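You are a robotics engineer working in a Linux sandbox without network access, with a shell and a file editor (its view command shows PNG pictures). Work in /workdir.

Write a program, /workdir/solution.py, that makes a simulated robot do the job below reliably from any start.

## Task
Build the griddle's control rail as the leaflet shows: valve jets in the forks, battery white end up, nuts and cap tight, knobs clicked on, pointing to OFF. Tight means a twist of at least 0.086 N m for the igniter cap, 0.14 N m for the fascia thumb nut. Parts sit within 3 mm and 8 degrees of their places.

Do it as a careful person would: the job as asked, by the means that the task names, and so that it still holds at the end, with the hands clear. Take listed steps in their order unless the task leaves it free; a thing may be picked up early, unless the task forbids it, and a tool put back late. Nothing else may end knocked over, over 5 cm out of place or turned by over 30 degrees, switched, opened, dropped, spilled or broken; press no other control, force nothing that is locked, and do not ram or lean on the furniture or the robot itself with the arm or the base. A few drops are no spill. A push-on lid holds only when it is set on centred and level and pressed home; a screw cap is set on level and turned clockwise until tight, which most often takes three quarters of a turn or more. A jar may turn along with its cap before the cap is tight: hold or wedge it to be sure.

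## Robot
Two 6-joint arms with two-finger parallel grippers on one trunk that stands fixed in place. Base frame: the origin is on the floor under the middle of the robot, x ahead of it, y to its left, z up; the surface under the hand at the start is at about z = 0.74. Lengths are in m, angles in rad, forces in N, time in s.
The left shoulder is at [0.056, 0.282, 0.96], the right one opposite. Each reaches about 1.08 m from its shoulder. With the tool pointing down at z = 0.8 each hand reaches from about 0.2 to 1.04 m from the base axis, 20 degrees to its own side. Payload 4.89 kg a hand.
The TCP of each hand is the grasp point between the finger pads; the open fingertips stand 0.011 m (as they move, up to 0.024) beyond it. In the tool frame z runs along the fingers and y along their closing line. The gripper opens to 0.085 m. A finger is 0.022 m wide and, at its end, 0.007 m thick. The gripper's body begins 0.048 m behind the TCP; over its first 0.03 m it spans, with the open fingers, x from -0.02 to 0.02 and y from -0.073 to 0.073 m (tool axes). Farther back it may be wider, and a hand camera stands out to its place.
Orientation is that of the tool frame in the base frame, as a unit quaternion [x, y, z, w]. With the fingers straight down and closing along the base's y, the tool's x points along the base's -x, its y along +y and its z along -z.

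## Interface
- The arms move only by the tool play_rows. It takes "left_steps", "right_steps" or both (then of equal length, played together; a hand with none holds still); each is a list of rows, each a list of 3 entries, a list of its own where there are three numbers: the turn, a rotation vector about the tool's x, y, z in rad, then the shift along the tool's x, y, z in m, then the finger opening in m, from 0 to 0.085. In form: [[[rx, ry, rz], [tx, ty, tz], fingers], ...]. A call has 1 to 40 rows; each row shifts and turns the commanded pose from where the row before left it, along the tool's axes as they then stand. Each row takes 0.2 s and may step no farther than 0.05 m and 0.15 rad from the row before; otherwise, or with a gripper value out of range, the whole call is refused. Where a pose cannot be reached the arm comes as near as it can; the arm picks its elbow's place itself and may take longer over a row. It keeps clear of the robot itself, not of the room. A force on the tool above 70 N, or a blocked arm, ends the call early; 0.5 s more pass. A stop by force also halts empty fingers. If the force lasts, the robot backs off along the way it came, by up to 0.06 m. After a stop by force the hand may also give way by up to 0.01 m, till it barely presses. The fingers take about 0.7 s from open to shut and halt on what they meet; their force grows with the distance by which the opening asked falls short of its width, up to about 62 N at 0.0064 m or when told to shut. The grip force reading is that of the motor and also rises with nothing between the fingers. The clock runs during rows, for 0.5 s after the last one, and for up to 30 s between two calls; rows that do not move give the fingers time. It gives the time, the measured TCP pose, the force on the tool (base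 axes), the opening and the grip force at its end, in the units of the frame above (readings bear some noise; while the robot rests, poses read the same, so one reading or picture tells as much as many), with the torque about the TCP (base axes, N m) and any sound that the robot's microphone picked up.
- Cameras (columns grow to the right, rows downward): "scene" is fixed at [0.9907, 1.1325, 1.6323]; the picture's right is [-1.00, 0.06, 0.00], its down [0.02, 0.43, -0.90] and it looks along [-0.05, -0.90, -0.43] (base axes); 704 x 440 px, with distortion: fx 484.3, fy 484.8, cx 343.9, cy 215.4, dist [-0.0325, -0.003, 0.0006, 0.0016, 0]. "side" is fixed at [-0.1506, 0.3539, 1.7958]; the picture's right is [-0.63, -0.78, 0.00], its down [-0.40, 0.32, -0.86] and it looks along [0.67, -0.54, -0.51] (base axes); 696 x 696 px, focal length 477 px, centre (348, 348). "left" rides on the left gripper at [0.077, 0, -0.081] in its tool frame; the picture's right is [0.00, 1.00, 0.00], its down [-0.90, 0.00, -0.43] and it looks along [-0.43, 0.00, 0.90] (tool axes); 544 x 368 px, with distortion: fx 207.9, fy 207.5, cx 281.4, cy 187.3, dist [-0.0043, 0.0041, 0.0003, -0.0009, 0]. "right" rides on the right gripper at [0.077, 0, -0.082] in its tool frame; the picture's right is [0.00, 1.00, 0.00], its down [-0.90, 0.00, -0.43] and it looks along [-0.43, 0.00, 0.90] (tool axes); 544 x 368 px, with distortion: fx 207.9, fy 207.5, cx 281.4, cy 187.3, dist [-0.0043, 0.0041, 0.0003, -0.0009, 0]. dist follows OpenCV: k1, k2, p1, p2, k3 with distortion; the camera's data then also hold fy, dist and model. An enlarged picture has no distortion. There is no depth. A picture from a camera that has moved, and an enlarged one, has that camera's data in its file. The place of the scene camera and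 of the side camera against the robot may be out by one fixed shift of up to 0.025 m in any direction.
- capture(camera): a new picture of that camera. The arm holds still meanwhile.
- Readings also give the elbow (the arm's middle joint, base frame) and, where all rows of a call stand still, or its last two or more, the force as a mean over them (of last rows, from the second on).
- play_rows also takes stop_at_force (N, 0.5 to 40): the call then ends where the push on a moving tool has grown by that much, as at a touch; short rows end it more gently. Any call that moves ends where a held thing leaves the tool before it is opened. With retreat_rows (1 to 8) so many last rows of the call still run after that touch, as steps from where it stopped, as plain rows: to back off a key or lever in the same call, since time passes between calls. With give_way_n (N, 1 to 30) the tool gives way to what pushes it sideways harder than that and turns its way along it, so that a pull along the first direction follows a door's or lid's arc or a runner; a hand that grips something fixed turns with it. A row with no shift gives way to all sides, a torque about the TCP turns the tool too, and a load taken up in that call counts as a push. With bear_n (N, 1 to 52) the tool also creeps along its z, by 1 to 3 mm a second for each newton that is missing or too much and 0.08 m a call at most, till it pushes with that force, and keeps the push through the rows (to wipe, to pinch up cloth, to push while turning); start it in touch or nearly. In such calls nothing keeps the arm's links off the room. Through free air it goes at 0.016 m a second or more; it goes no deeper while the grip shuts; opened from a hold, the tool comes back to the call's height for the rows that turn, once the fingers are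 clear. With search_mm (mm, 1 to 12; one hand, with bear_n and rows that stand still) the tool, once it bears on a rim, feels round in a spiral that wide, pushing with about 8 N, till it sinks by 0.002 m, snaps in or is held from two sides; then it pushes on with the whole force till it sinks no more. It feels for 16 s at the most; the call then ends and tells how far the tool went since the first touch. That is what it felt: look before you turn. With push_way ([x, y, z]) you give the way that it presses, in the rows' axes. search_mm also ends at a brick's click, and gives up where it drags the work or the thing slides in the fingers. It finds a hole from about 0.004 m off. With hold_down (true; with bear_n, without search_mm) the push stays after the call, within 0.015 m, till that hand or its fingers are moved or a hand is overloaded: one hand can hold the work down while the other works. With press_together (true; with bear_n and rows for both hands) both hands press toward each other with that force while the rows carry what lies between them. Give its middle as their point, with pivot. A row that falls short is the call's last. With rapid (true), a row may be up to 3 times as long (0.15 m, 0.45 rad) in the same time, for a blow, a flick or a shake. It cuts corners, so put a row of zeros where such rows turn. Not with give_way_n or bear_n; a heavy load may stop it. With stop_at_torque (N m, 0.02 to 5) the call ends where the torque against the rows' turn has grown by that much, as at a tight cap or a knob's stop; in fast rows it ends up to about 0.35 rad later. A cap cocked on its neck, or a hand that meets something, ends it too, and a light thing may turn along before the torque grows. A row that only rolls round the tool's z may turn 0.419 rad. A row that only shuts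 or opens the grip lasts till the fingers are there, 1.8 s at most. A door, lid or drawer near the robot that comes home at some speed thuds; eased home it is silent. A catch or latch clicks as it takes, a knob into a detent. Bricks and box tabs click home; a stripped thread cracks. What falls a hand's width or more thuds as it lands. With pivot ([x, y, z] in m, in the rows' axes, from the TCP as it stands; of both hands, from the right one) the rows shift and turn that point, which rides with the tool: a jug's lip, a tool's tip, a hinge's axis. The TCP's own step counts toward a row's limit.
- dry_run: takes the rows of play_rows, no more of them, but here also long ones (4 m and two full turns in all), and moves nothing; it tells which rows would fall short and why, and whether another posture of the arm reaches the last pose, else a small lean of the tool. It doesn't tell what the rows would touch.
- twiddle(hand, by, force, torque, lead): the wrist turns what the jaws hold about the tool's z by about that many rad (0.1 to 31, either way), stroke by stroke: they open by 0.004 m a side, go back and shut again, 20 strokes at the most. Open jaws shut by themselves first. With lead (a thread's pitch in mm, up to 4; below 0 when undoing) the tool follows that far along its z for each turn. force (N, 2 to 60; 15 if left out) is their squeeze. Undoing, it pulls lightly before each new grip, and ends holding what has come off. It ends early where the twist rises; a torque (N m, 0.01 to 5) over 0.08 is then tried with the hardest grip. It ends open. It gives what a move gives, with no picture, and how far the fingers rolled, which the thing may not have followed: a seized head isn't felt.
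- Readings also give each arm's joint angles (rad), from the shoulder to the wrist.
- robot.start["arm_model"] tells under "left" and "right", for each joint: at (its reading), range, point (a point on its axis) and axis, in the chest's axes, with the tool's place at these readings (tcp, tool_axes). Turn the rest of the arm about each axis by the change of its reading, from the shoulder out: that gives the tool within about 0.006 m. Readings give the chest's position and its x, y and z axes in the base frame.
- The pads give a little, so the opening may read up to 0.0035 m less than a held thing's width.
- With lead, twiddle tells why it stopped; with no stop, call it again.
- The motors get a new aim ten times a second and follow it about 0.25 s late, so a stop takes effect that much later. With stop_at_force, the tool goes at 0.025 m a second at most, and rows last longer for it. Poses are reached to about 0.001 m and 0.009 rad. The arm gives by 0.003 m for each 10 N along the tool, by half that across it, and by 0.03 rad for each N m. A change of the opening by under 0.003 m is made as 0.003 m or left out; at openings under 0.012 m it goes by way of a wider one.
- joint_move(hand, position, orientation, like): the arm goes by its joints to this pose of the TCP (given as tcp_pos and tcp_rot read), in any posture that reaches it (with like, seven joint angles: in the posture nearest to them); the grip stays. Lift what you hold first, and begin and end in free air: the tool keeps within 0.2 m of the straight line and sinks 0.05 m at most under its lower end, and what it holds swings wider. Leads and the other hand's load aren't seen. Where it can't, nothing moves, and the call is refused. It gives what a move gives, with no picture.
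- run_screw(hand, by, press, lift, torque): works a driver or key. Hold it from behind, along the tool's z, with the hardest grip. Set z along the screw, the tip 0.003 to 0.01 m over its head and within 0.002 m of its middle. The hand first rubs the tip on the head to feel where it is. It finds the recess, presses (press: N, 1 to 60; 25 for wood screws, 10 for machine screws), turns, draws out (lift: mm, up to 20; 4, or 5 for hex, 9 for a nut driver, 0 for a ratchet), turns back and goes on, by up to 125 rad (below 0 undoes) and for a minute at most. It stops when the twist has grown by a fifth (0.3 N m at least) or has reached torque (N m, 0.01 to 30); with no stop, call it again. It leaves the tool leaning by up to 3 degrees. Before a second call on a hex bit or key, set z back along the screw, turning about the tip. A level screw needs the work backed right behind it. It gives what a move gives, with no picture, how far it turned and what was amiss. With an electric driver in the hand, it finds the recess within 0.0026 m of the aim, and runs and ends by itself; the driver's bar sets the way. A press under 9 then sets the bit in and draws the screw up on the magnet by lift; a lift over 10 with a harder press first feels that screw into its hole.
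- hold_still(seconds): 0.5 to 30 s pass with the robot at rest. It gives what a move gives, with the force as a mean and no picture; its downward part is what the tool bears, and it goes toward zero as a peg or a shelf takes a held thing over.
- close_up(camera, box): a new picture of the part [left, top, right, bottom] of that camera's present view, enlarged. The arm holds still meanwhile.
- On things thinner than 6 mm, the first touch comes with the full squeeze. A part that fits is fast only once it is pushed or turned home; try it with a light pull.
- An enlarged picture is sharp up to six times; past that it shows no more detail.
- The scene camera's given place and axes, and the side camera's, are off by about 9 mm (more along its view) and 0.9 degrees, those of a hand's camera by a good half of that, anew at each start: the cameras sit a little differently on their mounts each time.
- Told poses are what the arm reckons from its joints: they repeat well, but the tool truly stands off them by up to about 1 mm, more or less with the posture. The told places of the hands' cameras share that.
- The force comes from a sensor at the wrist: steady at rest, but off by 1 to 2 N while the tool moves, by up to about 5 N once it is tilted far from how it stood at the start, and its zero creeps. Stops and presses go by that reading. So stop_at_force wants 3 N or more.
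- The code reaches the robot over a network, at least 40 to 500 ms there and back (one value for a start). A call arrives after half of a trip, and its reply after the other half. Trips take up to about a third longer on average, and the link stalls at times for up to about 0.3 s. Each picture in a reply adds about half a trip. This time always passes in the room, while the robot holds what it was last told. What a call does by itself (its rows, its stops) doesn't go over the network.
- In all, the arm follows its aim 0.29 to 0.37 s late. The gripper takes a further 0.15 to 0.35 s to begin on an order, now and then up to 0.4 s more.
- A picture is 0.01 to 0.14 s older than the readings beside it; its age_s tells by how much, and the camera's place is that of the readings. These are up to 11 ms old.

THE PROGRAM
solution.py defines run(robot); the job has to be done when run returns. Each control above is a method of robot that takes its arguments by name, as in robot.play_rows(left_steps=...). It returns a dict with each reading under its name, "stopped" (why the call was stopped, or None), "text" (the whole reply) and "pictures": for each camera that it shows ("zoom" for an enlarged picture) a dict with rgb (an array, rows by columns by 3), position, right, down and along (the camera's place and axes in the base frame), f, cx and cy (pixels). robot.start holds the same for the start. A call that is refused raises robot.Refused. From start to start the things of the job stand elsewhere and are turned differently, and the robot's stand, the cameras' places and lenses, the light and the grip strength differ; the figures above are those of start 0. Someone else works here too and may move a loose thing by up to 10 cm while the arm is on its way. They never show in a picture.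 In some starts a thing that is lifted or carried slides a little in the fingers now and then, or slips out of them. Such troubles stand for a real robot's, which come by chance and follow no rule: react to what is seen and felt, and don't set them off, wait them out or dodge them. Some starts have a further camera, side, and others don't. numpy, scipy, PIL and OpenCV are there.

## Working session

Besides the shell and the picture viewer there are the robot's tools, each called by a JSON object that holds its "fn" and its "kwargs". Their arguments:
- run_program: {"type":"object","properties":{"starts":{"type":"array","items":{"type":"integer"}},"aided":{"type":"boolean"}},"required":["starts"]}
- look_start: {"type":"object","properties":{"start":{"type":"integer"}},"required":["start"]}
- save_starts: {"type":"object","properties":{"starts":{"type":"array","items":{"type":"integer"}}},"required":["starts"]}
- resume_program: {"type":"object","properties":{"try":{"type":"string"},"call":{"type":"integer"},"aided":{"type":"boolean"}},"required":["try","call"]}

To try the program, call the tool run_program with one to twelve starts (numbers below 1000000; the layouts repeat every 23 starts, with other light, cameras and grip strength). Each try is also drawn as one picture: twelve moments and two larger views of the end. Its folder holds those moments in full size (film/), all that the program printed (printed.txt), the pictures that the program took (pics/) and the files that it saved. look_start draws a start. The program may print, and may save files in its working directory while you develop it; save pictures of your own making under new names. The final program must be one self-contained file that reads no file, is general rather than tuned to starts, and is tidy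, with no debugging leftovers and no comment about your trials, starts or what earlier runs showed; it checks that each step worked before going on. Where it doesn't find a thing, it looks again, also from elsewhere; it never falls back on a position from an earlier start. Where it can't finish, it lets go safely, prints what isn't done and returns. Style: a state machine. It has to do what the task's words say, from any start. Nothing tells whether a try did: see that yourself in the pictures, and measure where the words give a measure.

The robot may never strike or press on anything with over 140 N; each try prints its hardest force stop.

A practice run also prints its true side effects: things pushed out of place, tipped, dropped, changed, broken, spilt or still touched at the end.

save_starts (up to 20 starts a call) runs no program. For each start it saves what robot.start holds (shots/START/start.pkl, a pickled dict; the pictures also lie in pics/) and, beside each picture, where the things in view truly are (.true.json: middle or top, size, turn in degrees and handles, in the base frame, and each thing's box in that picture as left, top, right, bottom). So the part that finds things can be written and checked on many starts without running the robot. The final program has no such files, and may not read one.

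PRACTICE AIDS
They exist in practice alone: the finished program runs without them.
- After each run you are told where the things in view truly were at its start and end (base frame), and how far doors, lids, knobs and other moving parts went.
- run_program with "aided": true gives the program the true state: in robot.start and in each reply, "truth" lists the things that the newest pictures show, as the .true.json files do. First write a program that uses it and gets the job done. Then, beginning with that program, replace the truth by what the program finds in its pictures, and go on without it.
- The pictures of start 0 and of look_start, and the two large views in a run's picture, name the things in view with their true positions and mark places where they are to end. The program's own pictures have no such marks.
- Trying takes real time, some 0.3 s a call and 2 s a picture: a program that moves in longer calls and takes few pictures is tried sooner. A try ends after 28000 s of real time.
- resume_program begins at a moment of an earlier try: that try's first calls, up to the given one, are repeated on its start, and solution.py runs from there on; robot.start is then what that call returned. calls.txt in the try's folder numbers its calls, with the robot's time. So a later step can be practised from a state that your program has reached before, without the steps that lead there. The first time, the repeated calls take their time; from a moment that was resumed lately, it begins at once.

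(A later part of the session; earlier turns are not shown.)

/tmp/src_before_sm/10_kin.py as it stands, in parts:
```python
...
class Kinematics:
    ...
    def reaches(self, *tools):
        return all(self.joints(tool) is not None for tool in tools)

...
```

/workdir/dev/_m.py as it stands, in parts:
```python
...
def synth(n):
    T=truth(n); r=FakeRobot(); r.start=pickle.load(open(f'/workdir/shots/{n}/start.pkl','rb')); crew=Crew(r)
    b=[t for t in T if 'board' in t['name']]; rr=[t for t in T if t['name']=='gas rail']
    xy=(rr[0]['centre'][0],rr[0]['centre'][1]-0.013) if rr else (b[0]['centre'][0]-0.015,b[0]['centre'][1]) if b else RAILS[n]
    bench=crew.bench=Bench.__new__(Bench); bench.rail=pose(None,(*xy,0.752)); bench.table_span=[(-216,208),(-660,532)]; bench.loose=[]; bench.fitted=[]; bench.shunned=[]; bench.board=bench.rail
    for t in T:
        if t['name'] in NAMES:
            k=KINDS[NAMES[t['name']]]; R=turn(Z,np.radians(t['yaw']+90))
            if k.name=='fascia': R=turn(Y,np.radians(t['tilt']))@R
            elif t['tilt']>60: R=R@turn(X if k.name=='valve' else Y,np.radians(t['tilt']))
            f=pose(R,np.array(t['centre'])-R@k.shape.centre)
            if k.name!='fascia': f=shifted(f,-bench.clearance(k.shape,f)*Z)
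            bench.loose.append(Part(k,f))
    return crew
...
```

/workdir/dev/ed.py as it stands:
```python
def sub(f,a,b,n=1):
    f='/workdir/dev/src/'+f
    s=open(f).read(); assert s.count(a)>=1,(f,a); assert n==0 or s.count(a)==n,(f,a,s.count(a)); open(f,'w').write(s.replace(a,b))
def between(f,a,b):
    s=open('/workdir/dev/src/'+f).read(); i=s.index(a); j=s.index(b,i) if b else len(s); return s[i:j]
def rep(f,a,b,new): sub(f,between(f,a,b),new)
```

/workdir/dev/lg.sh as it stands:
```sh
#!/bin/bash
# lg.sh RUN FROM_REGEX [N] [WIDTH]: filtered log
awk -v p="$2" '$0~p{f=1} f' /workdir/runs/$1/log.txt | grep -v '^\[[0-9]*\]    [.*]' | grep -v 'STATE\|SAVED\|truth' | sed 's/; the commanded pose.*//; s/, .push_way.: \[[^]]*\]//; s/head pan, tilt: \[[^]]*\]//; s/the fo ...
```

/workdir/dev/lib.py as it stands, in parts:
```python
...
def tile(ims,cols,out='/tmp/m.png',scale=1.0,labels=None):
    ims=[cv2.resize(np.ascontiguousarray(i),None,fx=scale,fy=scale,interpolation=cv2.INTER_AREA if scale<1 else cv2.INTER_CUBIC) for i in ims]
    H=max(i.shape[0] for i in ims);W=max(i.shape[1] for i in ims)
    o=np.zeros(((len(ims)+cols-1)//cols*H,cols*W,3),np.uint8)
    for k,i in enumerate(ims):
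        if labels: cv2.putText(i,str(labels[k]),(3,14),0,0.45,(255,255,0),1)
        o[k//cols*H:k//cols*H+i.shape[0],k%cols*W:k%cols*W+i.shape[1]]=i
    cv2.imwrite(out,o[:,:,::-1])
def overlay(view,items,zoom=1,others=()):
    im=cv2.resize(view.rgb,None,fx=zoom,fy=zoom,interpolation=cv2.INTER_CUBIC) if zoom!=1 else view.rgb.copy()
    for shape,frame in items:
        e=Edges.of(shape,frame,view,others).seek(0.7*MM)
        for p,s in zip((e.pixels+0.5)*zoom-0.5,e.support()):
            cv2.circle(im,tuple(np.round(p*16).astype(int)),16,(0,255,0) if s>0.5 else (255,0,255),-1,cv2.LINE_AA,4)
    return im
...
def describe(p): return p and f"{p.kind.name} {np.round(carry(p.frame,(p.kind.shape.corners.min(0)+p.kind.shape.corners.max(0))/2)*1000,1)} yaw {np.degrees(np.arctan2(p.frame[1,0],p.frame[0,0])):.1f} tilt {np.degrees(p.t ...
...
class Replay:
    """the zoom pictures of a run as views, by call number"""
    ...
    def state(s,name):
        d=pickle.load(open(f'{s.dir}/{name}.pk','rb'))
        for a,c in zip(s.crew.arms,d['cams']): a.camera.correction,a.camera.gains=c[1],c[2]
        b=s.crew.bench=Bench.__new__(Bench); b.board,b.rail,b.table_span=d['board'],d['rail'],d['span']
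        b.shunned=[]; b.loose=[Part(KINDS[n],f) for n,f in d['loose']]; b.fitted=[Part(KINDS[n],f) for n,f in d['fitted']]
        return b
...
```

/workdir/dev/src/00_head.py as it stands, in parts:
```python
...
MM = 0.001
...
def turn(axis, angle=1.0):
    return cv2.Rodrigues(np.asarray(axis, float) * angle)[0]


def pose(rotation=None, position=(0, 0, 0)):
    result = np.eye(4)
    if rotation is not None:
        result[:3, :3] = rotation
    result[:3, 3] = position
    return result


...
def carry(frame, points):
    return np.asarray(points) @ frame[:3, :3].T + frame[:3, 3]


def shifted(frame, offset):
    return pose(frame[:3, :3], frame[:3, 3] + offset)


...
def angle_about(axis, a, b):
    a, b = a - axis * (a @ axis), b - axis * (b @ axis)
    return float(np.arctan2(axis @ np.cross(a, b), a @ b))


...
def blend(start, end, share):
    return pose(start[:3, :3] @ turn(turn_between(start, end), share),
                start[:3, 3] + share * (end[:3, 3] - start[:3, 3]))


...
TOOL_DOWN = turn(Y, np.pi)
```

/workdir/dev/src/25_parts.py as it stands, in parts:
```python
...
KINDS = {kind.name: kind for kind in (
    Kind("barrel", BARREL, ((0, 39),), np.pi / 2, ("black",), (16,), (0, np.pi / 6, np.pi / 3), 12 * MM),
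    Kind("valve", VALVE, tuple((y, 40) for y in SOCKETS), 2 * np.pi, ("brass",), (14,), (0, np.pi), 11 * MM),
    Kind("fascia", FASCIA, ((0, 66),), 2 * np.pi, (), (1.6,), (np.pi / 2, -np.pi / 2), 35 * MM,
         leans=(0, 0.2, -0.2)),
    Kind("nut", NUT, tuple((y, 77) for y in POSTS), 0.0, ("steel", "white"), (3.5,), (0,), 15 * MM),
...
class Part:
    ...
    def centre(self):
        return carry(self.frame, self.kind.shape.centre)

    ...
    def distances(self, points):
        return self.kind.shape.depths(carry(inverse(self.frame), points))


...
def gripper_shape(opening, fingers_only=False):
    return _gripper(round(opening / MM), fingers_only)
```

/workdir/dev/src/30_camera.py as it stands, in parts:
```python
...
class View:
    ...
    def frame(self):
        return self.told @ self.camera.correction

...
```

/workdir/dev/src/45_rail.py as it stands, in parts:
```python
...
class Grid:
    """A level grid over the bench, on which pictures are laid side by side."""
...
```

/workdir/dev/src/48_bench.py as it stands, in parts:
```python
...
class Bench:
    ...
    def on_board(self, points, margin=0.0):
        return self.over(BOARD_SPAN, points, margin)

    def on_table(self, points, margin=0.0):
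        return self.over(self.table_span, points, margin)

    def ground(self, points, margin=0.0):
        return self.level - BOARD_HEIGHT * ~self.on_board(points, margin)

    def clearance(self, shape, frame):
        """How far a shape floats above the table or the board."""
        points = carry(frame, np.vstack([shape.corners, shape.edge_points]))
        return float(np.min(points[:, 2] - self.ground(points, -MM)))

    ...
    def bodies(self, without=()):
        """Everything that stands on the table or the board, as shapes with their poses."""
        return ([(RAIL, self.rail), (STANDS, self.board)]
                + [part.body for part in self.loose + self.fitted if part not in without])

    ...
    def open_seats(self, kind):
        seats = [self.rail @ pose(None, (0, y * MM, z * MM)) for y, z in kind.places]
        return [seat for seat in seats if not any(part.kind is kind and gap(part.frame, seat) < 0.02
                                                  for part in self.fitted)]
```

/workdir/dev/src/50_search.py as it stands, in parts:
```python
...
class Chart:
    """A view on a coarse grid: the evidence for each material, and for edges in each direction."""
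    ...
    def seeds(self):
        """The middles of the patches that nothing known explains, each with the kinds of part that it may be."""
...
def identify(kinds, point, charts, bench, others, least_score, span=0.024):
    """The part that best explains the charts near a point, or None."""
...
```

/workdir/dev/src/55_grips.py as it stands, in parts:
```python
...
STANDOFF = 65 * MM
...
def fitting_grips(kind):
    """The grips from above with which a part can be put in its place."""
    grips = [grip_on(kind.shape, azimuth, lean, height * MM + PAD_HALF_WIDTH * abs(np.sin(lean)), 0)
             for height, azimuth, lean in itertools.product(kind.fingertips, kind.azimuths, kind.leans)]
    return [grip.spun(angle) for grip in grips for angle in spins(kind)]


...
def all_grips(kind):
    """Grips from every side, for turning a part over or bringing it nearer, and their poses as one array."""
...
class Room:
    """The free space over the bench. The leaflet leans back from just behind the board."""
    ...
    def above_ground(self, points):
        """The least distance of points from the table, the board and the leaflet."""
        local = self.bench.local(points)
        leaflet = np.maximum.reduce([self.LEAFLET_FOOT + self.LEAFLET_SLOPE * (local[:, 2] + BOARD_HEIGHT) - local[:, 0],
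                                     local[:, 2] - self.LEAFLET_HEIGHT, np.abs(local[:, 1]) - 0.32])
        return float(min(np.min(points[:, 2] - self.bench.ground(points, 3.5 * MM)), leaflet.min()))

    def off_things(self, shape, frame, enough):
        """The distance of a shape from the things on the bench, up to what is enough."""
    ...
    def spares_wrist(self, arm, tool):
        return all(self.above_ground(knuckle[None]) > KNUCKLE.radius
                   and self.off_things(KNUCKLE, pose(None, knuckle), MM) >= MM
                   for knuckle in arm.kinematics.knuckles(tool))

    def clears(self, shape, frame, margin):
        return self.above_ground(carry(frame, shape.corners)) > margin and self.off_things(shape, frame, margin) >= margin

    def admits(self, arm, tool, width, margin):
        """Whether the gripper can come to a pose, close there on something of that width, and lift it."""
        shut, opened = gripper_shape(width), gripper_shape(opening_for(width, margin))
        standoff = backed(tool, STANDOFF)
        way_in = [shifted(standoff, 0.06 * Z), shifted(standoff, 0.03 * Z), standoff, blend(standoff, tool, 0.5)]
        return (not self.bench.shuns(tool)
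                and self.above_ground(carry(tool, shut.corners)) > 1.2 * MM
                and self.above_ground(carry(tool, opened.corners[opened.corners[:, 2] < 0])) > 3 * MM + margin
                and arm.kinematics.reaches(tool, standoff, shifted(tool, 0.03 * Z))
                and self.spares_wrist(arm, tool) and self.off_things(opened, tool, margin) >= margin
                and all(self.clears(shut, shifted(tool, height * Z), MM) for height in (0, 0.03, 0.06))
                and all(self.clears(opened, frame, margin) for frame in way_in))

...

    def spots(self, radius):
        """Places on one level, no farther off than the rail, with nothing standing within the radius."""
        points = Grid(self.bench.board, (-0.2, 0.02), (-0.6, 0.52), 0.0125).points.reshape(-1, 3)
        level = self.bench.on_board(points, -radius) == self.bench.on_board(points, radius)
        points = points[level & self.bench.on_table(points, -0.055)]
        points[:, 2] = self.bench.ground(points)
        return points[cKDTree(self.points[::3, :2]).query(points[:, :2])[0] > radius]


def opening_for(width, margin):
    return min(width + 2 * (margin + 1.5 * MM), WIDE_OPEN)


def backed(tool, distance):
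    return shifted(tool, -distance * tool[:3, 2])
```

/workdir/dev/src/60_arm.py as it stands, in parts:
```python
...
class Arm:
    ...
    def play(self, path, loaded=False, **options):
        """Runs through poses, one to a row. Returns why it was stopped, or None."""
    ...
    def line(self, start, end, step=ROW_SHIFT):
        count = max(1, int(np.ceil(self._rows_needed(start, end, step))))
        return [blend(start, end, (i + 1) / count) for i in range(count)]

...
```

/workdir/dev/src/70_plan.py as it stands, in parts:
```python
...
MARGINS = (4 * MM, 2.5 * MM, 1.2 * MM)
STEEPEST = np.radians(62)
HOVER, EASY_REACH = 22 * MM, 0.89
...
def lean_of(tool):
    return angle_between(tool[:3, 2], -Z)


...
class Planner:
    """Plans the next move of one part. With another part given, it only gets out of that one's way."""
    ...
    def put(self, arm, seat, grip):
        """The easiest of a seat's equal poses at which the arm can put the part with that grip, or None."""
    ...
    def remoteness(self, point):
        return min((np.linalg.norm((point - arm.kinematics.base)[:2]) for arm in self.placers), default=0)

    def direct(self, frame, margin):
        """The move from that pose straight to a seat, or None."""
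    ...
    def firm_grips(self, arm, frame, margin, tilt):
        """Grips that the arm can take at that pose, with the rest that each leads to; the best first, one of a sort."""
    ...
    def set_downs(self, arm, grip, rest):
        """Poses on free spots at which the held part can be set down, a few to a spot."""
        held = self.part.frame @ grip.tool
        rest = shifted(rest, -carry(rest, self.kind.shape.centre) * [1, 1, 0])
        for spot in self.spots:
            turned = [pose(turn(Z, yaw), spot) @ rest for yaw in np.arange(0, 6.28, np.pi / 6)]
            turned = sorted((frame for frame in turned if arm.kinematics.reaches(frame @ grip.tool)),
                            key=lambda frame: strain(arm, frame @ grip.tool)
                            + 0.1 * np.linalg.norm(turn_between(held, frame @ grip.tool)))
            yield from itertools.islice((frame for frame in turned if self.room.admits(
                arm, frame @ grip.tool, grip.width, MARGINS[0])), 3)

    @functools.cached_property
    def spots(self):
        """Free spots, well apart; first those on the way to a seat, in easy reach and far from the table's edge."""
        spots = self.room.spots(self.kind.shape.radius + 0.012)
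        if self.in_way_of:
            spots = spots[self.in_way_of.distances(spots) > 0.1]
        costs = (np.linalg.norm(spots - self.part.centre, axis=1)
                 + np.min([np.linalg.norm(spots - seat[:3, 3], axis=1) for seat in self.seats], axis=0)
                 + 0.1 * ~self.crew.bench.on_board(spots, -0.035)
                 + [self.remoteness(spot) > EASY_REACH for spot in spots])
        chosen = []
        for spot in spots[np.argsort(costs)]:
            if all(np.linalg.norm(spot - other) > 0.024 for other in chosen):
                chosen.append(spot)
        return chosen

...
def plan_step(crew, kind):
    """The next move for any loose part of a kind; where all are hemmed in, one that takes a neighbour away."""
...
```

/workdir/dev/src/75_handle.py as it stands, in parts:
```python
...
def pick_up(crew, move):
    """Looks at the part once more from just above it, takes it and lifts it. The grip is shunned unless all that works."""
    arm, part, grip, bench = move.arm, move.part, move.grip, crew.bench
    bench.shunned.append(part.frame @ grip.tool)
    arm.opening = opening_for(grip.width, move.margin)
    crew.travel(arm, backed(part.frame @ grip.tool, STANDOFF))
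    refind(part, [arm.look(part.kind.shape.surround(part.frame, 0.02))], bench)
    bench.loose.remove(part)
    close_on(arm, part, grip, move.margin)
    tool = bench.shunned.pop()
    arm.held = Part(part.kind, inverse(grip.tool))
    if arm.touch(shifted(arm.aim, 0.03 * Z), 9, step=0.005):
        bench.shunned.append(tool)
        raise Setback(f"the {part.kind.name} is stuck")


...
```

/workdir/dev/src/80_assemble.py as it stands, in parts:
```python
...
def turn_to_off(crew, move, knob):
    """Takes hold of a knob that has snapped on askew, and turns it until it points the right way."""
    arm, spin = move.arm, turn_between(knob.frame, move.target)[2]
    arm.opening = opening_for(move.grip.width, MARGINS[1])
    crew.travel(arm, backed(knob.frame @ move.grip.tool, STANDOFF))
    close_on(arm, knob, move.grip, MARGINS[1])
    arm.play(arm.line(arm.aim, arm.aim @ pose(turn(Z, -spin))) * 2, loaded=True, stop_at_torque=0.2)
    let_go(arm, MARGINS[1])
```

```bash
cd /workdir/dev && cat > /tmp/e.py <<'EOF'
import sys; sys.path.insert(0,'/workdir/dev')
from ed import *
sub('75_handle.py','0.03 * Z), 9, step','0.03 * Z), 11, step')
sub('80_assemble.py','''    arm.play(arm.line(arm.aim, arm.aim @ pose(turn(Z, -spin))) * 2, loaded=True, stop_at_torque=0.2)
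''','''    turned = arm.aim @ pose(turn(Z, -spin))
    arm.play(arm.line(arm.aim, turned) + [turned], loaded=True, stop_at_torque=0.2)
''')
EOF
python3 /tmp/e.py; sed -i 's/R@k.shape.centre)/R@((k.shape.corners.min(0)+k.shape.corners.max(0))\/2))/' _m.py; (python3 _n.py 0 1 2 3 4 5 6 7 8 9 10 11 > /tmp/n1.txt 2>&1 & python3 _n.py 12 13 14 15 16 17 18 19 20 21 22 > /tmp/n2.txt 2>&1; wait); cat /tmp/n1.txt /tmp/n2.txt
```

```text
0: barL valL valL valL> valR valL> valR fasR(11,11) nutR> nutR nutL batR capR knoR knoR knoR knoR | 5s worst 3s
1: barL valL valL valR valL> valR HAUL fasL(11,11) nutL nutR batR capR knoR knoR knoR> knoL knoR> knoL | 6s worst 3s
2: barR valL valL valR valL> valR fasR(11,11) nutR nutL batR capR knoR knoR knoR knoR | 1s worst 0s
3: barL valL> valR valL valL valL>(33,45) valL HAUL fasR(11,11) nutL> nutR nutL batR capR>(45,45) capL>(47,45) capR knoL knoR knoR knoR | 8s worst 4s
4: barL> barR valL valL valR valL> valR HAUL fasR(11,11) nutR! nutR batR capR knoR knoR knoR knoR | 4s worst 2s
5: barL valL valL valL valR fasL(11,11) nutL nutL>(30,60) nutR batR capR knoL knoR knoR knoR> knoL | 2s worst 1s
6: barR valL valR valL! valL>(15,15) valR HAUL fasR(11,11) nutR nutR batR capR knoR knoR knoR knoR | 2s worst 1s
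7: barR valL valL valL> valR valR fasR(11,11) nutR> nutR nutR batR capR knoR knoR knoR knoR | 3s worst 2s
8: barR valL> valR valR valL valL! fasR(11,11) nutR nutR batR capL>(45,45) capR>(47,45) capR knoR knoR knoR knoR | 42s worst 40s
9: barR valL! valL>(15,15) valR valR>(15,15) valR valR HAUL fasR(11,11) nutR nutR> nutL batR capR knoR knoR knoR knoR> knoL | 2s worst 0s
10: barL> barR valR valR valL valL fasR(11,11) nutR nutR batR capR knoR knoR knoR knoR | 1s worst 0s
11: barL valR valL! valL valL HAUL fasR(11,11) nutL nutR batL>(45,45) batR capR knoR knoR knoR knoR> knoL | 2s worst 1s
12: barL valL valL valL! valR HAUL fasL(11,11) nutL> nutR nutL batR>(45,45) batR capL>(45,45) capR>(47,45) capL knoL knoR knoR knoR> knoL | 12s worst 5s
13: barL valR valL valL! valL>(15,15) valR HAUL fasL nutL nutR batR capR knoR knoR knoR> knoL knoR> knoL | 6s worst 3s
14: barL valL> valR valL valL valL HAUL fasL(11,11) nutL nutL>(30,30)! nutR>(30,60) nutR batL capR>(45,45) capL knoL knoR knoR knoR>(49,43) knoR>(2,15) knoL | 24s worst 21s
15: barL> barR valL! valL valL> valR valL>(15,15) valR HAUL fasL(11,11) nutL nutR batR> batR>(45,45) batR capR knoR knoR knoR> knoL knoR> knoL | 9s worst 4s
16: barL valL valR valL valL>(45,45) valR fasR(11,11) nutL nutR batR capR>(45,45) capR>(47,45) capR knoR knoR knoR knoR | 6s worst 5s
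17: barL> barR valL valL valR valL> valR fasR(11,11) nutR nutR batR capR>(45,45) capR knoR knoR knoR knoR>(49,43) knoR(17,0) | 3s worst 1s
18: barL> barR valL valR FAIL(valve []) HAUL fasR(11,11) nutR> nutR nutR> nutL batR capR knoR knoR knoR knoR> knoL | 19s worst 12s
19: barR valL valL> valR valR valL>(15,15) valR HAUL fasR(11,11) nutR nutR> nutL batR capR knoR knoR knoR knoR | 3s worst 1s
20: barL valL valL! valL> valR valL> valR knoR>(15,15) HAUL fasL nutL nutR batR capR knoR knoR knoR> knoL knoR> knoL | 6s worst 4s
21: barL> barR valL> valL valL> valR valR valL> valR HAUL fasR(11,11) nutR nutR> nutL batR>(45,45) batR capR knoR knoR knoR knoR> knoL | 1s worst 0s
22: barL valL valL valL> valR valL> valR HAUL fasL(11,11) nutR nutL> nutL>(30,60) nutL batR capR>(45,45) capL>(47,45) capR knoR knoR knoR> knoL knoR> knoL | 12s worst 6s
```

```bash
cd /workdir/dev && cat > /tmp/t.py <<'EOF'
exec(open('_m.py').read().split("if __name__=='__main__'")[0])
crew=synth(18); bench=crew.bench
print(bench.rail[:3,3])
for p in bench.loose: print(describe(p))
for k in list(KINDS.values())[:2]:
    for step in range(10):
        if not bench.open_seats(k): break
        keep_=list(bench.loose)
        try: m=plan_step(crew,k)
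        except Setback as e: print(e); bench.loose=keep_; break
        print(describe(m.part),m.arm.hand,m.final,m.margin,m.target[:3,3]); m.part.frame=m.target
        if m.final: bench.loose.remove(m.part); bench.fitted.append(m.part)
import collections
for p in bench.loose:
    if p.kind.name!='valve': continue
    print(describe(p)); room=Room(bench,[p]); arm=crew.arms[0]; c=collections.Counter()
    for g in all_grips(p.kind)[0]:
        tool=p.frame@g.tool
        if lean_of(tool)>STEEPEST or not arm.kinematics.reaches(tool): continue
        margin=MARGINS[-1]; shut,opened=gripper_shape(g.width),gripper_shape(opening_for(g.width,margin)); so=backed(tool,STANDOFF)
        t=(room.above_ground(carry(tool,shut.corners))>1.2*MM, room.above_ground(carry(tool, opened.corners[opened.corners[:, 2] < 0])) > 3 * MM + margin, bool(arm.kinematics.reaches(tool,so,shifted(tool,.03*Z))), room.spares_wrist(arm,tool), room.off_things(opened,tool,margin)>=margin,
           *[room.clears(shut,shifted(tool,h*Z),MM) for h in (0,.03,.06)], *[room.clears(opened,f,margin) for f in [shifted(so, 0.06 * Z), shifted(so, 0.03 * Z), so, blend(so, tool, 0.5)]])
        c[''.join('.' if x else 'X' for x in t),round(np.degrees(lean_of(tool))),round(g.width,3)]+=1
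    for k,v in sorted(c.items())[:14]: print(k,v)
EOF
python3 /tmp/t.py
```

```text
[ 0.845 -0.115  0.752]
valve [824.  194.  782.6] yaw 105.0 tilt 0.0 s 0.00
valve [925.  306.  782.6] yaw 122.0 tilt 0.0 s 0.00
valve [722.  209.  782.6] yaw -21.0 tilt 0.0 s 0.00
valve [965.  236.  782.6] yaw -7.0 tilt 0.0 s 0.00
barrel [876.  203.  778.4] yaw -138.0 tilt 0.0 s 0.00
battery [667. -44. 765.] yaw 179.0 tilt 0.0 s 0.00
fascia [ 975. -115.  757.] yaw 0.0 tilt 0.0 s 0.00
knob [ 790.  -548.   764.8] yaw 46.0 tilt 0.0 s 0.00
knob [ 883.  -529.   764.8] yaw -13.0 tilt 0.0 s 0.00
knob [ 869.  -375.   764.8] yaw 68.0 tilt 0.0 s 0.00
knob [ 935.  -416.   764.8] yaw -151.0 tilt 0.0 s 0.00
cap [ 742.  -112.   765.8] yaw 38.0 tilt 0.0 s 0.00
nut [ 682.  -205.   746.8] yaw -16.0 tilt 0.0 s 0.00
nut [ 705.  -304.   758.8] yaw 118.0 tilt 0.0 s 0.00
barrel [876.  203.  778.4] yaw -138.0 tilt 0.0 s 0.00 left False 0.004 [ 0.7825 -0.0024  0.752 ]
barrel [782.5  -2.4 778.4] yaw -30.0 tilt 0.0 s 0.00 right True 0.004 [ 0.845 -0.115  0.791]
valve [824.  194.  782.6] yaw 105.0 tilt 0.0 s 0.00 left True 0.004 [0.845 0.03  0.792]
valve [722.  209.  782.6] yaw -21.0 tilt 0.0 s 0.00 right True 0.004 [ 0.845 -0.26   0.792]
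there is no way to take a valve
valve [925.  306.  782.6] yaw 122.0 tilt 0.0 s 0.00
('............', 0, np.float64(0.008)) 207
('............', 0, np.float64(0.022)) 56
('............', 15, np.float64(0.008)) 189
('............', 15, np.float64(0.022)) 54
('............', 30, np.float64(0.008)) 109
('............', 30, np.float64(0.022)) 58
('............', 45, np.float64(0.008)) 69
('............', 45, np.float64(0.022)) 58
('............', 60, np.float64(0.008)) 49
('............', 60, np.float64(0.022)) 36
('....X.......', 60, np.float64(0.008)) 1
('....XX......', 60, np.float64(0.008)) 19
('..X.........', 15, np.float64(0.008)) 28
('..X.........', 30, np.float64(0.008)) 22
valve [965.  236.  782.6] yaw -7.0 tilt 0.0 s 0.00
('............', 0, np.float64(0.008)) 51
('............', 0, np.float64(0.022)) 25
('............', 15, np.float64(0.008)) 161
('............', 15, np.float64(0.022)) 32
('............', 30, np.float64(0.008)) 104
('............', 30, np.float64(0.022)) 33
('............', 45, np.float64(0.008)) 58
('............', 45, np.float64(0.022)) 21
('............', 60, np.float64(0.008)) 27
('...........X', 60, np.float64(0.008)) 1
('..........X.', 45, np.float64(0.008)) 2
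('..........XX', 45, np.float64(0.008)) 3
('.........XXX', 60, np.float64(0.008)) 4
('....X.......', 15, np.float64(0.022)) 1
```

```bash
cd /workdir/dev && cat >> /tmp/t.py <<'EOF'
p=[p for p in bench.loose if p.kind.name=='valve'][0]; pl=Planner(crew,p)
print([a.hand for a in pl.placers])
for s in range(len(pl.seats)):
  for arm in crew.arms:
    for g in fitting_grips(p.kind):
        tool=pl.seats[s]@g.tool; room=pl.room
        margin=MARGINS[-1]; shut,opened=gripper_shape(g.width),gripper_shape(opening_for(g.width,margin)); so=backed(tool,STANDOFF)
        t=(room.above_ground(carry(tool,shut.corners))>1.2*MM, room.above_ground(carry(tool, opened.corners[opened.corners[:, 2] < 0])) > 3 * MM + margin, bool(arm.kinematics.reaches(tool,so,shifted(tool,.03*Z))), room.spares_wrist(arm,tool), room.off_things(opened,tool,margin)>=margin,
           *[room.clears(shut,shifted(tool,h*Z),MM) for h in (0,.03,.06)], *[room.clears(opened,f,margin) for f in [shifted(so, 0.06 * Z), shifted(so, 0.03 * Z), so, blend(so, tool, 0.5)]])
        print(pl.seats[s][:3,3],arm.hand,''.join('.' if x else 'X' for x in t), round(room.off_things(opened,tool,0.005)*1000,2), tool[:3,0].round(1), pl.put(arm,s,g) is not None)
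EOF
python3 /tmp/t.py | tail -10
```

```text
('...........X', 60, np.float64(0.008)) 1
('..........X.', 45, np.float64(0.008)) 2
('..........XX', 45, np.float64(0.008)) 3
('.........XXX', 60, np.float64(0.008)) 4
('....X.......', 15, np.float64(0.022)) 1
['right']
[ 0.845 -0.035  0.792] left ..X......... 3.31 [-1.  0. -0.] False
[ 0.845 -0.035  0.792] left ..X......... 3.31 [ 1. -0. -0.] False
[ 0.845 -0.035  0.792] right ............ 3.31 [-1.  0. -0.] True
[ 0.845 -0.035  0.792] right ............ 3.31 [ 1. -0. -0.] TrueTraceback (most recent call last):
  File "/tmp/t.py", line 32, in <module>
    t=(room.above_ground(carry(tool,shut.corners))>1.2*MM, room.above_ground(carry(tool, opened.corners[opened.corners[:, 2] < 0])) > 3 * MM + margin, bool(arm.kinematics.reaches(tool,so,shifted(tool,.03*Z))), room.spares_wrist(arm,tool), room.off_things(opened,tool,margin)>=margin,
                                                                                                                                                                                                                  ~~~~~~~~~~~~~~~~~^^^^^^^^^^
  File "/workdir/dev/src/55_grips.py", line 100, in spares_wrist
    for knuckle in arm.kinematics.knuckles(tool))
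                   ~~~~~~~~~~~~~~~~~~~~~~~^^^^^^
  File "/workdir/dev/src/10_kin.py", line 79, in knuckles
    normal = turn(self.axes[0], self._wrist(tool[:3, 3], tool[:3, 2])[0][0] - self.zero[0]) @ self.normal
                                ~~~~~~~~~~~~~~~~~~~~~~~~~~~~~~~~~~~~~^^^
TypeError: 'NoneType' object is not subscriptable
```

```bash
cd /workdir/dev && sed -i '/^for s in range(len(pl.seats))/,$d' /tmp/t.py && cat >> /tmp/t.py <<'EOF'
print('----')
for sp in pl.spots[:24]: print(sp.round(3), round(pl.remoteness(sp),3), [bool(a.kinematics.reaches(pose(TOOL_DOWN,sp+0.04*Z))) for a in crew.arms])
arm=crew.arms[0]
for grip,rest in itertools.islice(pl.firm_grips(arm,p.frame,MARGINS[0],0),2):
    print(grip.width, np.degrees(lean_of(p.frame@grip.tool)))
    for t in itertools.islice(pl.set_downs(arm,grip,rest),18): print('  ',t[:3,3].round(3), round(np.degrees(angle_about(Z,X,t[:3,0]))), pl.direct(t,MARGINS[0]) is not None, [bool(crew.arms[1].kinematics.reaches(t@g.tool,backed(t@g.tool,STANDOFF))) for g in fitting_grips(p.kind)])
EOF
python3 /tmp/t.py | sed -n '/----/,$p' | head -70; cat src/10_kin.py | sed -n 1,104p
```

```text
----
[ 0.77  -0.178  0.752] 0.75 [False, True]
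[ 0.77  -0.203  0.752] 0.742 [False, True]
[ 0.758 -0.228  0.752] 0.723 [False, True]
[ 0.758 -0.34   0.752] 0.702 [False, True]
[ 0.783 -0.353  0.752] 0.726 [False, True]
[ 0.758 -0.365  0.752] 0.7 [False, True]
[ 0.795 -0.378  0.752] 0.736 [False, True]
[ 0.77  -0.39   0.752] 0.711 [False, True]
[ 0.795 -0.403  0.752] 0.735 [False, True]
[ 0.77  -0.415  0.752] 0.71 [False, True]
[ 0.82  -0.428  0.752] 0.76 [False, True]
[ 0.795 -0.428  0.752] 0.735 [False, True]
[ 0.77  -0.44   0.752] 0.71 [False, True]
[ 0.858 -0.453  0.752] 0.798 [False, True]
[ 0.833 -0.453  0.752] 0.773 [False, True]
[ 0.808 -0.453  0.752] 0.748 [False, True]
[ 0.783 -0.465  0.752] 0.724 [False, True]
[ 0.833 -0.478  0.752] 0.775 [False, True]
[ 0.758 -0.465  0.752] 0.699 [False, True]
[ 0.808 -0.478  0.752] 0.75 [False, True]
[ 0.845 -0.59   0.74 ] 0.803 [False, True]
[ 0.732 -0.59   0.74 ] 0.694 [False, True]
[ 0.708 -0.59   0.74 ] 0.669 [False, True]
[ 0.858 -0.615  0.74 ] 0.821 [False, True]
0.021800000000000003 0.0
   [0.852 0.357 0.74 ] 30 False [False, False]
   [0.851 0.36  0.74 ] 0 False [False, False]
   [0.854 0.354 0.74 ] 60 False [False, False]
   [0.827 0.357 0.74 ] 30 False [False, False]
   [0.826 0.36  0.74 ] 0 False [False, False]
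   [0.829 0.354 0.74 ] 60 False [False, False]
   [0.802 0.357 0.74 ] 30 False [False, False]
   [0.801 0.36  0.74 ] 0 False [False, False]
   [0.804 0.354 0.74 ] 60 False [False, False]
   [0.777 0.357 0.74 ] 30 False [False, False]
   [0.776 0.36  0.74 ] 0 False [False, False]
   [0.779 0.354 0.74 ] 60 False [False, False]
   [0.752 0.357 0.74 ] 30 False [False, False]
   [0.751 0.36  0.74 ] 0 False [False, False]
   [0.754 0.354 0.74 ] 60 False [False, False]
   [0.727 0.357 0.74 ] 30 False [False, False]
   [0.726 0.36  0.74 ] 0 False [False, False]
   [0.729 0.354 0.74 ] 60 False [False, False]
0.021800000000000007 0.0
   [0.864 0.36  0.74 ] 180 False [False, False]
   [0.863 0.357 0.74 ] 150 False [False, False]
   [0.861 0.354 0.74 ] 120 False [False, False]
   [0.839 0.36  0.74 ] 180 False [False, False]
   [0.838 0.357 0.74 ] 150 False [False, False]
   [0.836 0.354 0.74 ] 120 False [False, False]
   [0.814 0.36  0.74 ] 180 False [False, False]
   [0.813 0.357 0.74 ] 150 False [False, False]
   [0.811 0.354 0.74 ] 120 False [False, False]
   [0.789 0.36  0.74 ] 180 False [False, False]
   [0.788 0.357 0.74 ] 150 False [False, False]
   [0.786 0.354 0.74 ] 120 False [False, False]
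   [0.764 0.36  0.74 ] 180 False [False, False]
   [0.763 0.357 0.74 ] 150 False [False, False]
   [0.761 0.354 0.74 ] 120 False [False, False]
   [0.739 0.36  0.74 ] 180 False [False, False]
   [0.738 0.357 0.74 ] 150 False [False, False]
   [0.736 0.354 0.74 ] 120 False [False, False]

# --------------------------------------------------------------------------
# Kinematics
# --------------------------------------------------------------------------

class Kinematics:
    """Closed-form joint angles of one arm, in the posture family it starts in."""

    JOINTS = [0, 1, 3, 4, 5, 6]
    MARGINS = np.array([0.1, 0.1, 0.17, 0.1, 0.1, 0.06])

    def __init__(self, start, hand):
        model = start["arm_model"][hand]
        chest = pose(np.array(start["chest axes"]).T, start["chest position"])
        self.points = carry(chest, model["point"])[self.JOINTS]
        self.axes = np.array([unit(chest[:3, :3] @ model["axis"][j]) for j in self.JOINTS])
        self.zero = np.array(model["at"])[self.JOINTS]
        self.range = np.array(model["range"])[self.JOINTS]
        self.tool = chest[:3, :3] @ np.array(model["tool_axes"]).T
        self.base, self.normal, self.wrist_axis = self.points[0], self.axes[1], self.axes[4]
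        self.ahead = unit(np.cross(self.normal, Z))
        tcp = carry(chest, model["tcp"])
        self.length = (tcp - self.points[4]) @ self.tool[:, 2]
        wrist = tcp - self.length * self.tool[:, 2]
        self.aside = (wrist - self.base) @ self.normal
        self.overhang = (wrist - self.points[3]) @ self.wrist_axis
        self.handedness = np.sign(np.cross(self.normal, self.tool[:, 2]) @ self.wrist_axis)
        self.upper = self._flat(self.points[2] - self.points[1])
        self.fore = self._flat(self.points[3] - self.points[2])

    def _flat(self, vector):
        return complex(vector @ self.ahead, vector[2])

    def _wrist(self, position, direction):
        """All joints but the last, and the tool's axes with the last one at its reference."""
        reach = position - self.length * direction - self.base
        radius = np.hypot(reach[0], reach[1])
        if radius < 2 * abs(self.aside):
            return None
        pan = wrap(np.arctan2(reach[1], reach[0]) - np.arcsin(self.aside / radius)
                   - np.arctan2(self.ahead[1], self.ahead[0]))
        back = turn(Z, -pan)
        reach, direction = back @ reach, back @ direction
        axis = self.handedness * np.cross(self.normal, direction)
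        if np.linalg.norm(axis) < 0.25:
            return None
        axis = unit(axis)
        span = self._flat(self.base + reach - self.overhang * axis - self.points[1])
        upper, fore = abs(self.upper), abs(self.fore)
        cosine = (abs(span) ** 2 - upper ** 2 - fore ** 2) / (2 * upper * fore)
        if abs(cosine) >= 1:
            return None
        bend = np.arccos(cosine)
        lift = np.angle(self.upper / span * (upper + fore * np.exp(-1j * bend)))
        elbow = bend - np.angle(self.upper / self.fore)
        pitch = angle_about(self.normal, self.wrist_axis, axis)
        pitched = turn(self.normal, pitch) @ self.tool
        yaw = angle_about(axis, pitched[:, 2], direction)
        changes = [pan * self.axes[0, 2], lift, elbow,
                   (pitch - lift - elbow) * (self.axes[3] @ self.normal), yaw, 0.0]
        return self.zero + changes, back.T @ turn(axis, yaw) @ pitched

    def joints(self, tool):
        """The joint angles for a tool pose, or None where it is out of reach."""
        found = self._wrist(tool[:3, 3], tool[:3, 2])
        if found is None:
            return None
        angles, axes = found
        sense = np.sign(self.axes[5] @ self.tool[:, 2])
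        angles[5] = wrap(angles[5] + sense * angle_about(tool[:3, 2], axes[:, 0], tool[:3, 0]))
        inside = (angles > self.range[:, 0] + self.MARGINS) & (angles < self.range[:, 1] - self.MARGINS)
        return angles if inside.all() else None

    def reaches(self, *tools):
        return all(self.joints(tool) is not None for tool in tools)

    def knuckles(self, tool):
        """The middles of the three wrist joints at a pose within reach."""
        normal = turn(self.axes[0], self._wrist(tool[:3, 3], tool[:3, 2])[0][0] - self.zero[0]) @ self.normal
        last = tool[:3, 3] - self.length * tool[:3, 2]
        middle = last - self.overhang * unit(self.handedness * np.cross(normal, tool[:3, 2]))
        return np.array([last, middle, middle - self.aside * normal])

    def roll(self, tool):
        """The last joint's angle for a pose, which may lie a little out of reach."""
        _, axes = self.drawn_in(tool[:3, 3], tool[:3, 2])
        sense = np.sign(self.axes[5] @ self.tool[:, 2])
        return wrap(self.zero[5] + sense * angle_about(tool[:3, 2], axes[:, 0], tool[:3, 0]))

    def drawn_in(self, position, direction):
        """The nearest place toward the shoulder that the arm reaches, with the tool's reference axes."""
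        inward = unit((self.base - position) * [1, 1, 0])
        for distance in np.arange(0, 0.4, 0.003):
            found = self._wrist(position + distance * inward, direction)
            if found is not None and found[0][2] > self.range[2, 0] + self.MARGINS[2]:
                return position + distance * inward, found[1]
        raise Setback("a pose on the way is out of reach")

    def rolled(self, position, direction, roll):
        """The reachable pose at or near a place, with the last joint at the given angle."""
        position, axes = self.drawn_in(position, direction)
        sense = np.sign(self.axes[5] @ self.tool[:, 2])
        return pose(turn(direction, sense * (roll - self.zero[5])) @ axes, position)
```

```bash
cd /workdir/dev && cat > /tmp/e.py <<'EOF'
import sys; sys.path.insert(0,'/workdir/dev')
from ed import *
rep('55_grips.py','    def spots(self','\n\ndef opening_for','''    def spots(self):
        """Places on the table or the board, no farther off than the rail, and how far round each it is free and level."""
        bench = self.bench
        points = Grid(bench.board, (-0.2, 0.02), (-0.6, 0.52), 0.0125).points.reshape(-1, 3)
        points = points[bench.on_table(points, -0.055)]
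        points[:, 2] = bench.ground(points)
        level = sum(4 * MM * (bench.on_board(points, -reach) == bench.on_board(points, reach))
                    for reach in np.arange(4, 61, 4) * MM)
        return points, np.minimum(level, cKDTree(self.points[::3, :2]).query(points[:, :2])[0])
''')
rep('70_plan.py','        spots = self.room.spots(','        chosen = []','''        spots, free = self.room.spots()
        radius = self.kind.shape.radius
        usable = (free > 0.4 * radius + 0.012) & (self.in_way_of.distances(spots) > 0.1 if self.in_way_of else True)
        spots, cramped = spots[usable], np.maximum(radius + 0.012 - free[usable], 0)
        costs = (np.linalg.norm(spots - self.part.centre, axis=1)
                 + np.min([np.linalg.norm(spots - seat[:3, 3], axis=1) for seat in self.seats], axis=0)
                 + 25 * cramped + 0.1 * ~self.crew.bench.on_board(spots, -0.035)
                 + [self.remoteness(spot) > EASY_REACH for spot in spots])
''')
sub('70_plan.py','"""Free spots, well apart; first those on the way to a seat, in easy reach and far from the table\'s edge."""','"""Free spots, well apart; first the roomy ones on the way to a seat, in easy reach and far from the table\'s edge."""')
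sub('70_plan.py','''            yield from itertools.islice((frame for frame in turned if self.room.admits(
                arm, frame @ grip.tool, grip.width, MARGINS[0])), 3)
''','''            yield from itertools.islice((frame for frame in turned if self.room.holds(self.kind.shape, frame)
                                         and self.room.admits(arm, frame @ grip.tool, grip.width, MARGINS[0])), 3)
''')
sub('55_grips.py','    def admits(','''    def holds(self, shape, frame):
        """Whether a part can be set down at a pose."""
        return self.bench.clearance(shape, frame) > -MM and self.off_things(shape, frame, 0.01) >= 0.01

    def admits(''')
EOF
python3 /tmp/e.py; grep -n "spots(" src/*.py;  (python3 _n.py 0 1 2 3 4 5 6 7 8 9 10 11 > /tmp/n1.txt 2>&1 & python3 _n.py 12 13 14 15 16 17 18 19 20 21 22 > /tmp/n2.txt 2>&1; wait); cat /tmp/n1.txt /tmp/n2.txt
```

```text
src/55_grips.py:134:    def spots(self):
src/70_plan.py:117:    def spots(self):
src/70_plan.py:119:        spots, free = self.room.spots()
0: barL valL valL valL> valR valL> valR fasR(11,11) nutR> nutR nutL batR capR knoR knoR knoR knoR | 5s worst 2s
1: barL valL valL valR valL> valR HAUL fasL(11,11) nutL nutR batR capR knoR knoR knoR> knoL knoR> knoL | 6s worst 2s
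2: barR valL valL valR valL> valR fasR(11,11) nutR nutL batR capR knoR knoR knoR knoR | 1s worst 0s
3: barL valL> valR valL valL valL>(33,45) valL HAUL fasR(11,11) nutL> nutR nutL batR capR>(45,45) capL>(47,45) capR knoL knoR knoR knoR | 8s worst 3s
4: barL> barR valL valL valR valL> valR HAUL fasR(11,11) nutR! nutR batR capR knoR knoR knoR knoR | 4s worst 1s
5: barL valL valL valL valR fasL(11,11) nutL nutL>(30,60) nutR batR capR knoL knoR knoR knoR> knoL | 2s worst 1s
6: barR valL valR valL! valL>(15,15) valR HAUL fasR(11,11) nutR nutR batR capR knoR knoR knoR knoR | 2s worst 1s
7: barR valL valL valL> valR valR fasR(11,11) nutR> nutR nutR batR capR knoR knoR knoR knoR | 3s worst 2s
8: barR valL> valR valR valL valL! fasR(11,11) nutR nutR batR capL>(45,45) capR>(47,45) capR knoR knoR knoR knoR | 39s worst 37s
9: barR valL! valL>(15,15) valR valL> valR valR HAUL fasR(11,11) nutR nutR> nutL batR capR knoR knoR knoR knoR> knoL | 2s worst 1s
10: barL> barR valR valR valL valL fasR(11,11) nutR nutR batR capR knoR knoR knoR knoR | 1s worst 0s
11: barL valR valL! valL valL HAUL fasR(11,11) nutL nutR batL>(45,45) batR capR knoR knoR knoR knoR> knoL | 2s worst 1s
12: barL valL valL valL! valR HAUL fasL(11,11) nutL> nutR nutL batR>(45,45) batR capL>(45,45) capR>(47,45) capL knoL knoR knoR knoR> knoL | 11s worst 4s
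13: barL valR valL valL! valL>(15,15) valR HAUL fasL nutL nutR batR capR knoR knoR knoR> knoL knoR> knoL | 5s worst 2s
14: barL valL> valR valL valL valL HAUL fasL(11,11) nutL nutL>(30,30)! nutR>(30,60) nutR batL capR>(45,45) capL knoL knoR knoR knoR>(49,43) knoR>(2,15) knoL | 22s worst 19s
15: barL> barR valL! valL valL> valR valL>(15,15) valR HAUL fasL(11,11) nutL nutR batR> batR>(45,45) batR capR knoR knoR knoR> knoL knoR> knoL | 9s worst 4s
16: barL valL valR valL valL>(45,45) valR fasR(11,11) nutL nutR batR capR>(45,45) capR>(47,45) capR knoR knoR knoR knoR | 5s worst 4s
17: barL> barR valL valL valR valL> valR fasR(11,11) nutR nutR batR capR>(45,45) capR knoR knoR knoR knoR>(49,43) knoR(17,0) | 3s worst 0s
18: barL> barR valL valL> valR valR valL> valR HAUL fasR(11,11) nutR> nutR nutR> nutL batR capR knoR knoR knoR knoR> knoL | 4s worst 1s
19: barR valL valL> valR valR valL>(15,15) valR HAUL fasR(11,11) nutR nutR> nutL batR capR knoR knoR knoR knoR | 5s worst 3s
20: barL valL valL! valL> valR valL> valR knoR>(15,15) HAUL fasL nutL nutR batR capR knoR knoR knoR> knoL knoR> knoL | 10s worst 7s
21: barL> barR valL> valR valL! valR valL> valR HAUL fasR(11,11) nutR nutR> nutL batR>(45,45) batR capR knoR knoR knoR knoR> knoL | 2s worst 0s
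22: barL valL valL valL> valR valL> valR HAUL fasL(11,11) nutR nutL> nutL>(30,60) nutL batR capR>(45,45) capL>(47,45) capR knoR knoR knoR> knoL knoR> knoL | 12s worst 5s
```

```bash
cd /workdir && dev/lg.sh 024_start36 '^\[17[0-9]\]' 70 200; grep "truth" runs/024_start36/log.txt | sed -n 5,7p | cut -c1-420
```

```text
[203] truth [('gas valve', [0.705, 0.201, 0.783], -169.0, 0, [0.752, 0.813]), ('gas valve', [0.938, 0.37, 0.783], 85.0, 0, [0.752, 0.813]), ('gas valve', [0.864, 0.3, 0.783], -139.0, 0, [0.752, 0.813]), ('gas valve', [1.047, 0.314, 0.753], -170.0, 111, [0.728, 0.777]), ('igniter barrel', [0.845, -0.015, 0.818], 1.0, 0, [0.792, 0.845]), ('igniter battery', [0.678, -0.038, 0.765], 60.0, 0, [0.74, 0.791]), ('control fas
[223] truth [('gas valve', [0.705, 0.201, 0.783], -169.0, 0, [0.752, 0.813]), ('gas valve', [0.86, 0.065, 0.823], -90.0, 0, [0.792, 0.854]), ('gas valve', [0.864, 0.3, 0.783], -139.0, 0, [0.752, 0.813]), ('gas valve', [1.047, 0.314, 0.753], -170.0, 111, [0.728, 0.777]), ('gas rail', [0.845, -0.002, 0.798], -90.0, 0, [0.752, 0.844])]
[241] truth [('gas valve', [0.705, 0.201, 0.783], -169.0, 0, [0.752, 0.813]), ('gas valve', [0.86, 0.065, 0.823], -90.0, 0, [0.792, 0.854]), ('gas valve', [0.86, 0.13, 0.823], -90.0, 0, [0.792, 0.854]), ('gas valve', [1.047, 0.314, 0.753], -170.0, 111, [0.728, 0.777]), ('gas rail', [0.845, -0.002, 0.798], -90.0, 0, [0.752, 0.844])]awk: warning: escape sequence `\[' treated as plain `['
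awk: warning: escape sequence `\]' treated as plain `]'
```

```bash
cd /workdir && grep -n "inspect\|SETBACK\|refound\|MOVE" runs/024_start36/log.txt | sed -n 18,60p | cut -c1-190
```

```text
178:[121] SETBACK the fingers did not close well on the valve
211:[138] inspect [ 1.0226 -0.5179  0.7652] ['valve'] none
217:[143] inspect [1.0007 0.3092 0.7652] ['valve'] valve [1000.4  318.6  783.9] yaw 67.2 tilt 0.0 s 0.86
233:[143] MOVE valve [1000.4  318.6  783.9] yaw 67.2 tilt 0.0 s 0.86 ('left', False, 0.004) [0.7323 0.1432 0.7532]
237:[145] refound valve [1000.6  319.   784. ] yaw 67.2 tilt 0.0 s 0.85 [0.1834 0.3592 0.0621]
245:[151] SETBACK the fingers did not close well on the valve
279:[169] inspect [1.002  0.3069 0.7652] ['valve'] valve [1000.9  318.7  783.5] yaw 67.7 tilt 0.0 s 0.86
295:[169] MOVE valve [1000.9  318.7  783.5] yaw 67.7 tilt 0.0 s 0.86 ('left', False, 0.004) [0.7323 0.1432 0.7532]
299:[171] refound valve [1001.2  319.4  783.6] yaw 67.6 tilt 0.0 s 0.85 [0.2981 0.7562 0.0627]
308:[177] SETBACK the valve slipped from the fingers
341:[194] inspect [ 1.0217 -0.5902  0.7652] ['valve'] none
346:[198] inspect [ 1.0147 -0.5341  0.7652] ['valve'] none
352:[203] inspect [1.0229 0.3092 0.7652] ['valve'] valve [1045.7  317.7  754.2] yaw 78.5 tilt 116.4 s 0.47
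368:[203] MOVE valve [938.5 371.  784.2] yaw 175.0 tilt 0.0 s 0.84 ('left', True, 0.004) [0.8457 0.0659 0.7932]
372:[205] refound valve [938.6 371.  784.2] yaw 174.7 tilt 0.0 s 0.79 [ 0.0679  0.056  -0.0024]
409:[224] MOVE valve [864.2 301.5 784.2] yaw -49.1 tilt 0.0 s 0.83 ('left', True, 0.0025) [0.8458 0.1307 0.7932]
413:[226] refound valve [864.2 301.8 784.1] yaw -49.7 tilt 0.0 s 0.76 [ 0.0528  0.2594 -0.037 ]
445:[242] MOVE valve [705.4 202.2 783.9] yaw -79.2 tilt 0.0 s 0.81 ('right', True, 0.004) [ 0.8452 -0.1594  0.7932]
451:[246] refound valve [704.8 202.  783.8] yaw -79.0 tilt 0.0 s 0.74 [-0.6211 -0.1281 -0.1218]
483:[262] MOVE valve [1045.7  317.7  754.2] yaw 78.5 tilt 116.4 s 0.47 ('left', False, 0.004) [0.759  0.0287 0.7853]
488:[265] refound valve [1045.9  316.9  754.2] yaw 79.2 tilt 116.2 s 0.37 [ 0.2564 -0.8254 -0.0278]
489:[265] SETBACK the valve is not where it was
521:[284] inspect [1.0234 0.3033 0.7652] ['valve'] none
526:[288] inspect [1.0261 0.3323 0.7652] ['valve', 'knob'] valve [1047.9  314.3  752.8] yaw 81.0 tilt 112.2 s 0.65
539:[288] SETBACK there is no way to take a valve
570:[306] inspect [1.0255 0.3088 0.7652] ['valve'] valve [1046.6  315.5  752.7] yaw 78.6 tilt 115.4 s 0.54
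583:[306] MOVE valve [1046.6  315.5  752.7] yaw 78.6 tilt 115.4 s 0.54 ('left', False, 0.004) [0.759  0.0287 0.7853]
587:[308] refound valve [1047.2  314.7  752.7] yaw 81.4 tilt 115.4 s 0.48 [ 0.5185 -0.7743  0.0392]
591:[311] SETBACK the fingers met something on the way to the valve
621:[328] inspect [ 1.022  -0.5905  0.7652] ['valve'] none
627:[333] inspect [1.023  0.3061 0.7652] ['valve'] valve [1046.6  315.7  752.7] yaw 78.8 tilt 115.4 s 0.54
640:[333] SETBACK there is no way to take a valve
670:[350] inspect [ 1.0213 -0.5205  0.7652] ['valve'] none
676:[355] inspect [1.0245 0.3025 0.7652] ['valve'] valve [1045.9  317.1  753.7] yaw 78.0 tilt 116.2 s 0.48
689:[355] MOVE valve [1045.9  317.1  753.7] yaw 78.0 tilt 116.2 s 0.48 ('left', False, 0.004) [0.759  0.0287 0.7853]
693:[357] refound valve [1046.1  316.5  753.7] yaw 79.3 tilt 116.0 s 0.38 [ 0.2531 -0.5823 -0.0226]
694:[357] SETBACK the valve is not where it was
731:[370] SETBACK no loose valve is known
762:[388] inspect [1.0237 0.3084 0.7652] ['valve'] valve [1046.3  316.7  753.3] yaw 78.3 tilt 115.7 s 0.50
775:[388] MOVE valve [1046.3  316.7  753.3] yaw 78.3 tilt 115.7 s 0.50 ('left', False, 0.004) [0.759  0.0287 0.7853]
779:[390] refound valve [1046.3  315.9  753.3] yaw 79.4 tilt 115.4 s 0.37 [ 0.0646 -0.7697 -0.053 ]
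780:[390] SETBACK the valve is not where it was
811:[408] inspect [1.024  0.3028 0.7652] ['valve'] valve [1045.8  317.2  753.8] yaw 78.1 tilt 115.9 s 0.48
```

```bash
cd /workdir/dev && cat > /tmp/t.py <<'EOF'
from lib import *
r=Replay('024_start36'); b=r.state('state1'); b.loose=[p for p in b.loose if p.centre[0]<0.99]
ims=[]
for a,c,pt in ((199,203,(1.0229,.3092)),(285,288,(1.0261,.3323)),(302,306,(1.0255,.3088)),(329,333,(1.023,.3061))):
    vs=r(a,c)[-2:]; charts=[Chart(v,b,b.bodies()) for v in vs]
    print([[ (s.point.round(4),[k.name for k in s.kinds],round(s.promise,2)) for s in ch.seeds()] for ch in charts])
    for dx in (0,0.006):
        p=identify([KINDS['valve']],np.array([pt[0]+dx,pt[1],.7652]),charts,b,b.bodies(),0.3); print(describe(p), p and p.centre)
    ims+=[overlay(v,[p.body]) for v in vs]
tile(ims[:4],2,scale=0.8)
EOF
python3 /tmp/t.py
```

```text
Traceback (most recent call last):
  File "/tmp/t.py", line 1, in <module>
    from lib import *
ModuleNotFoundError: No module named 'lib'
```

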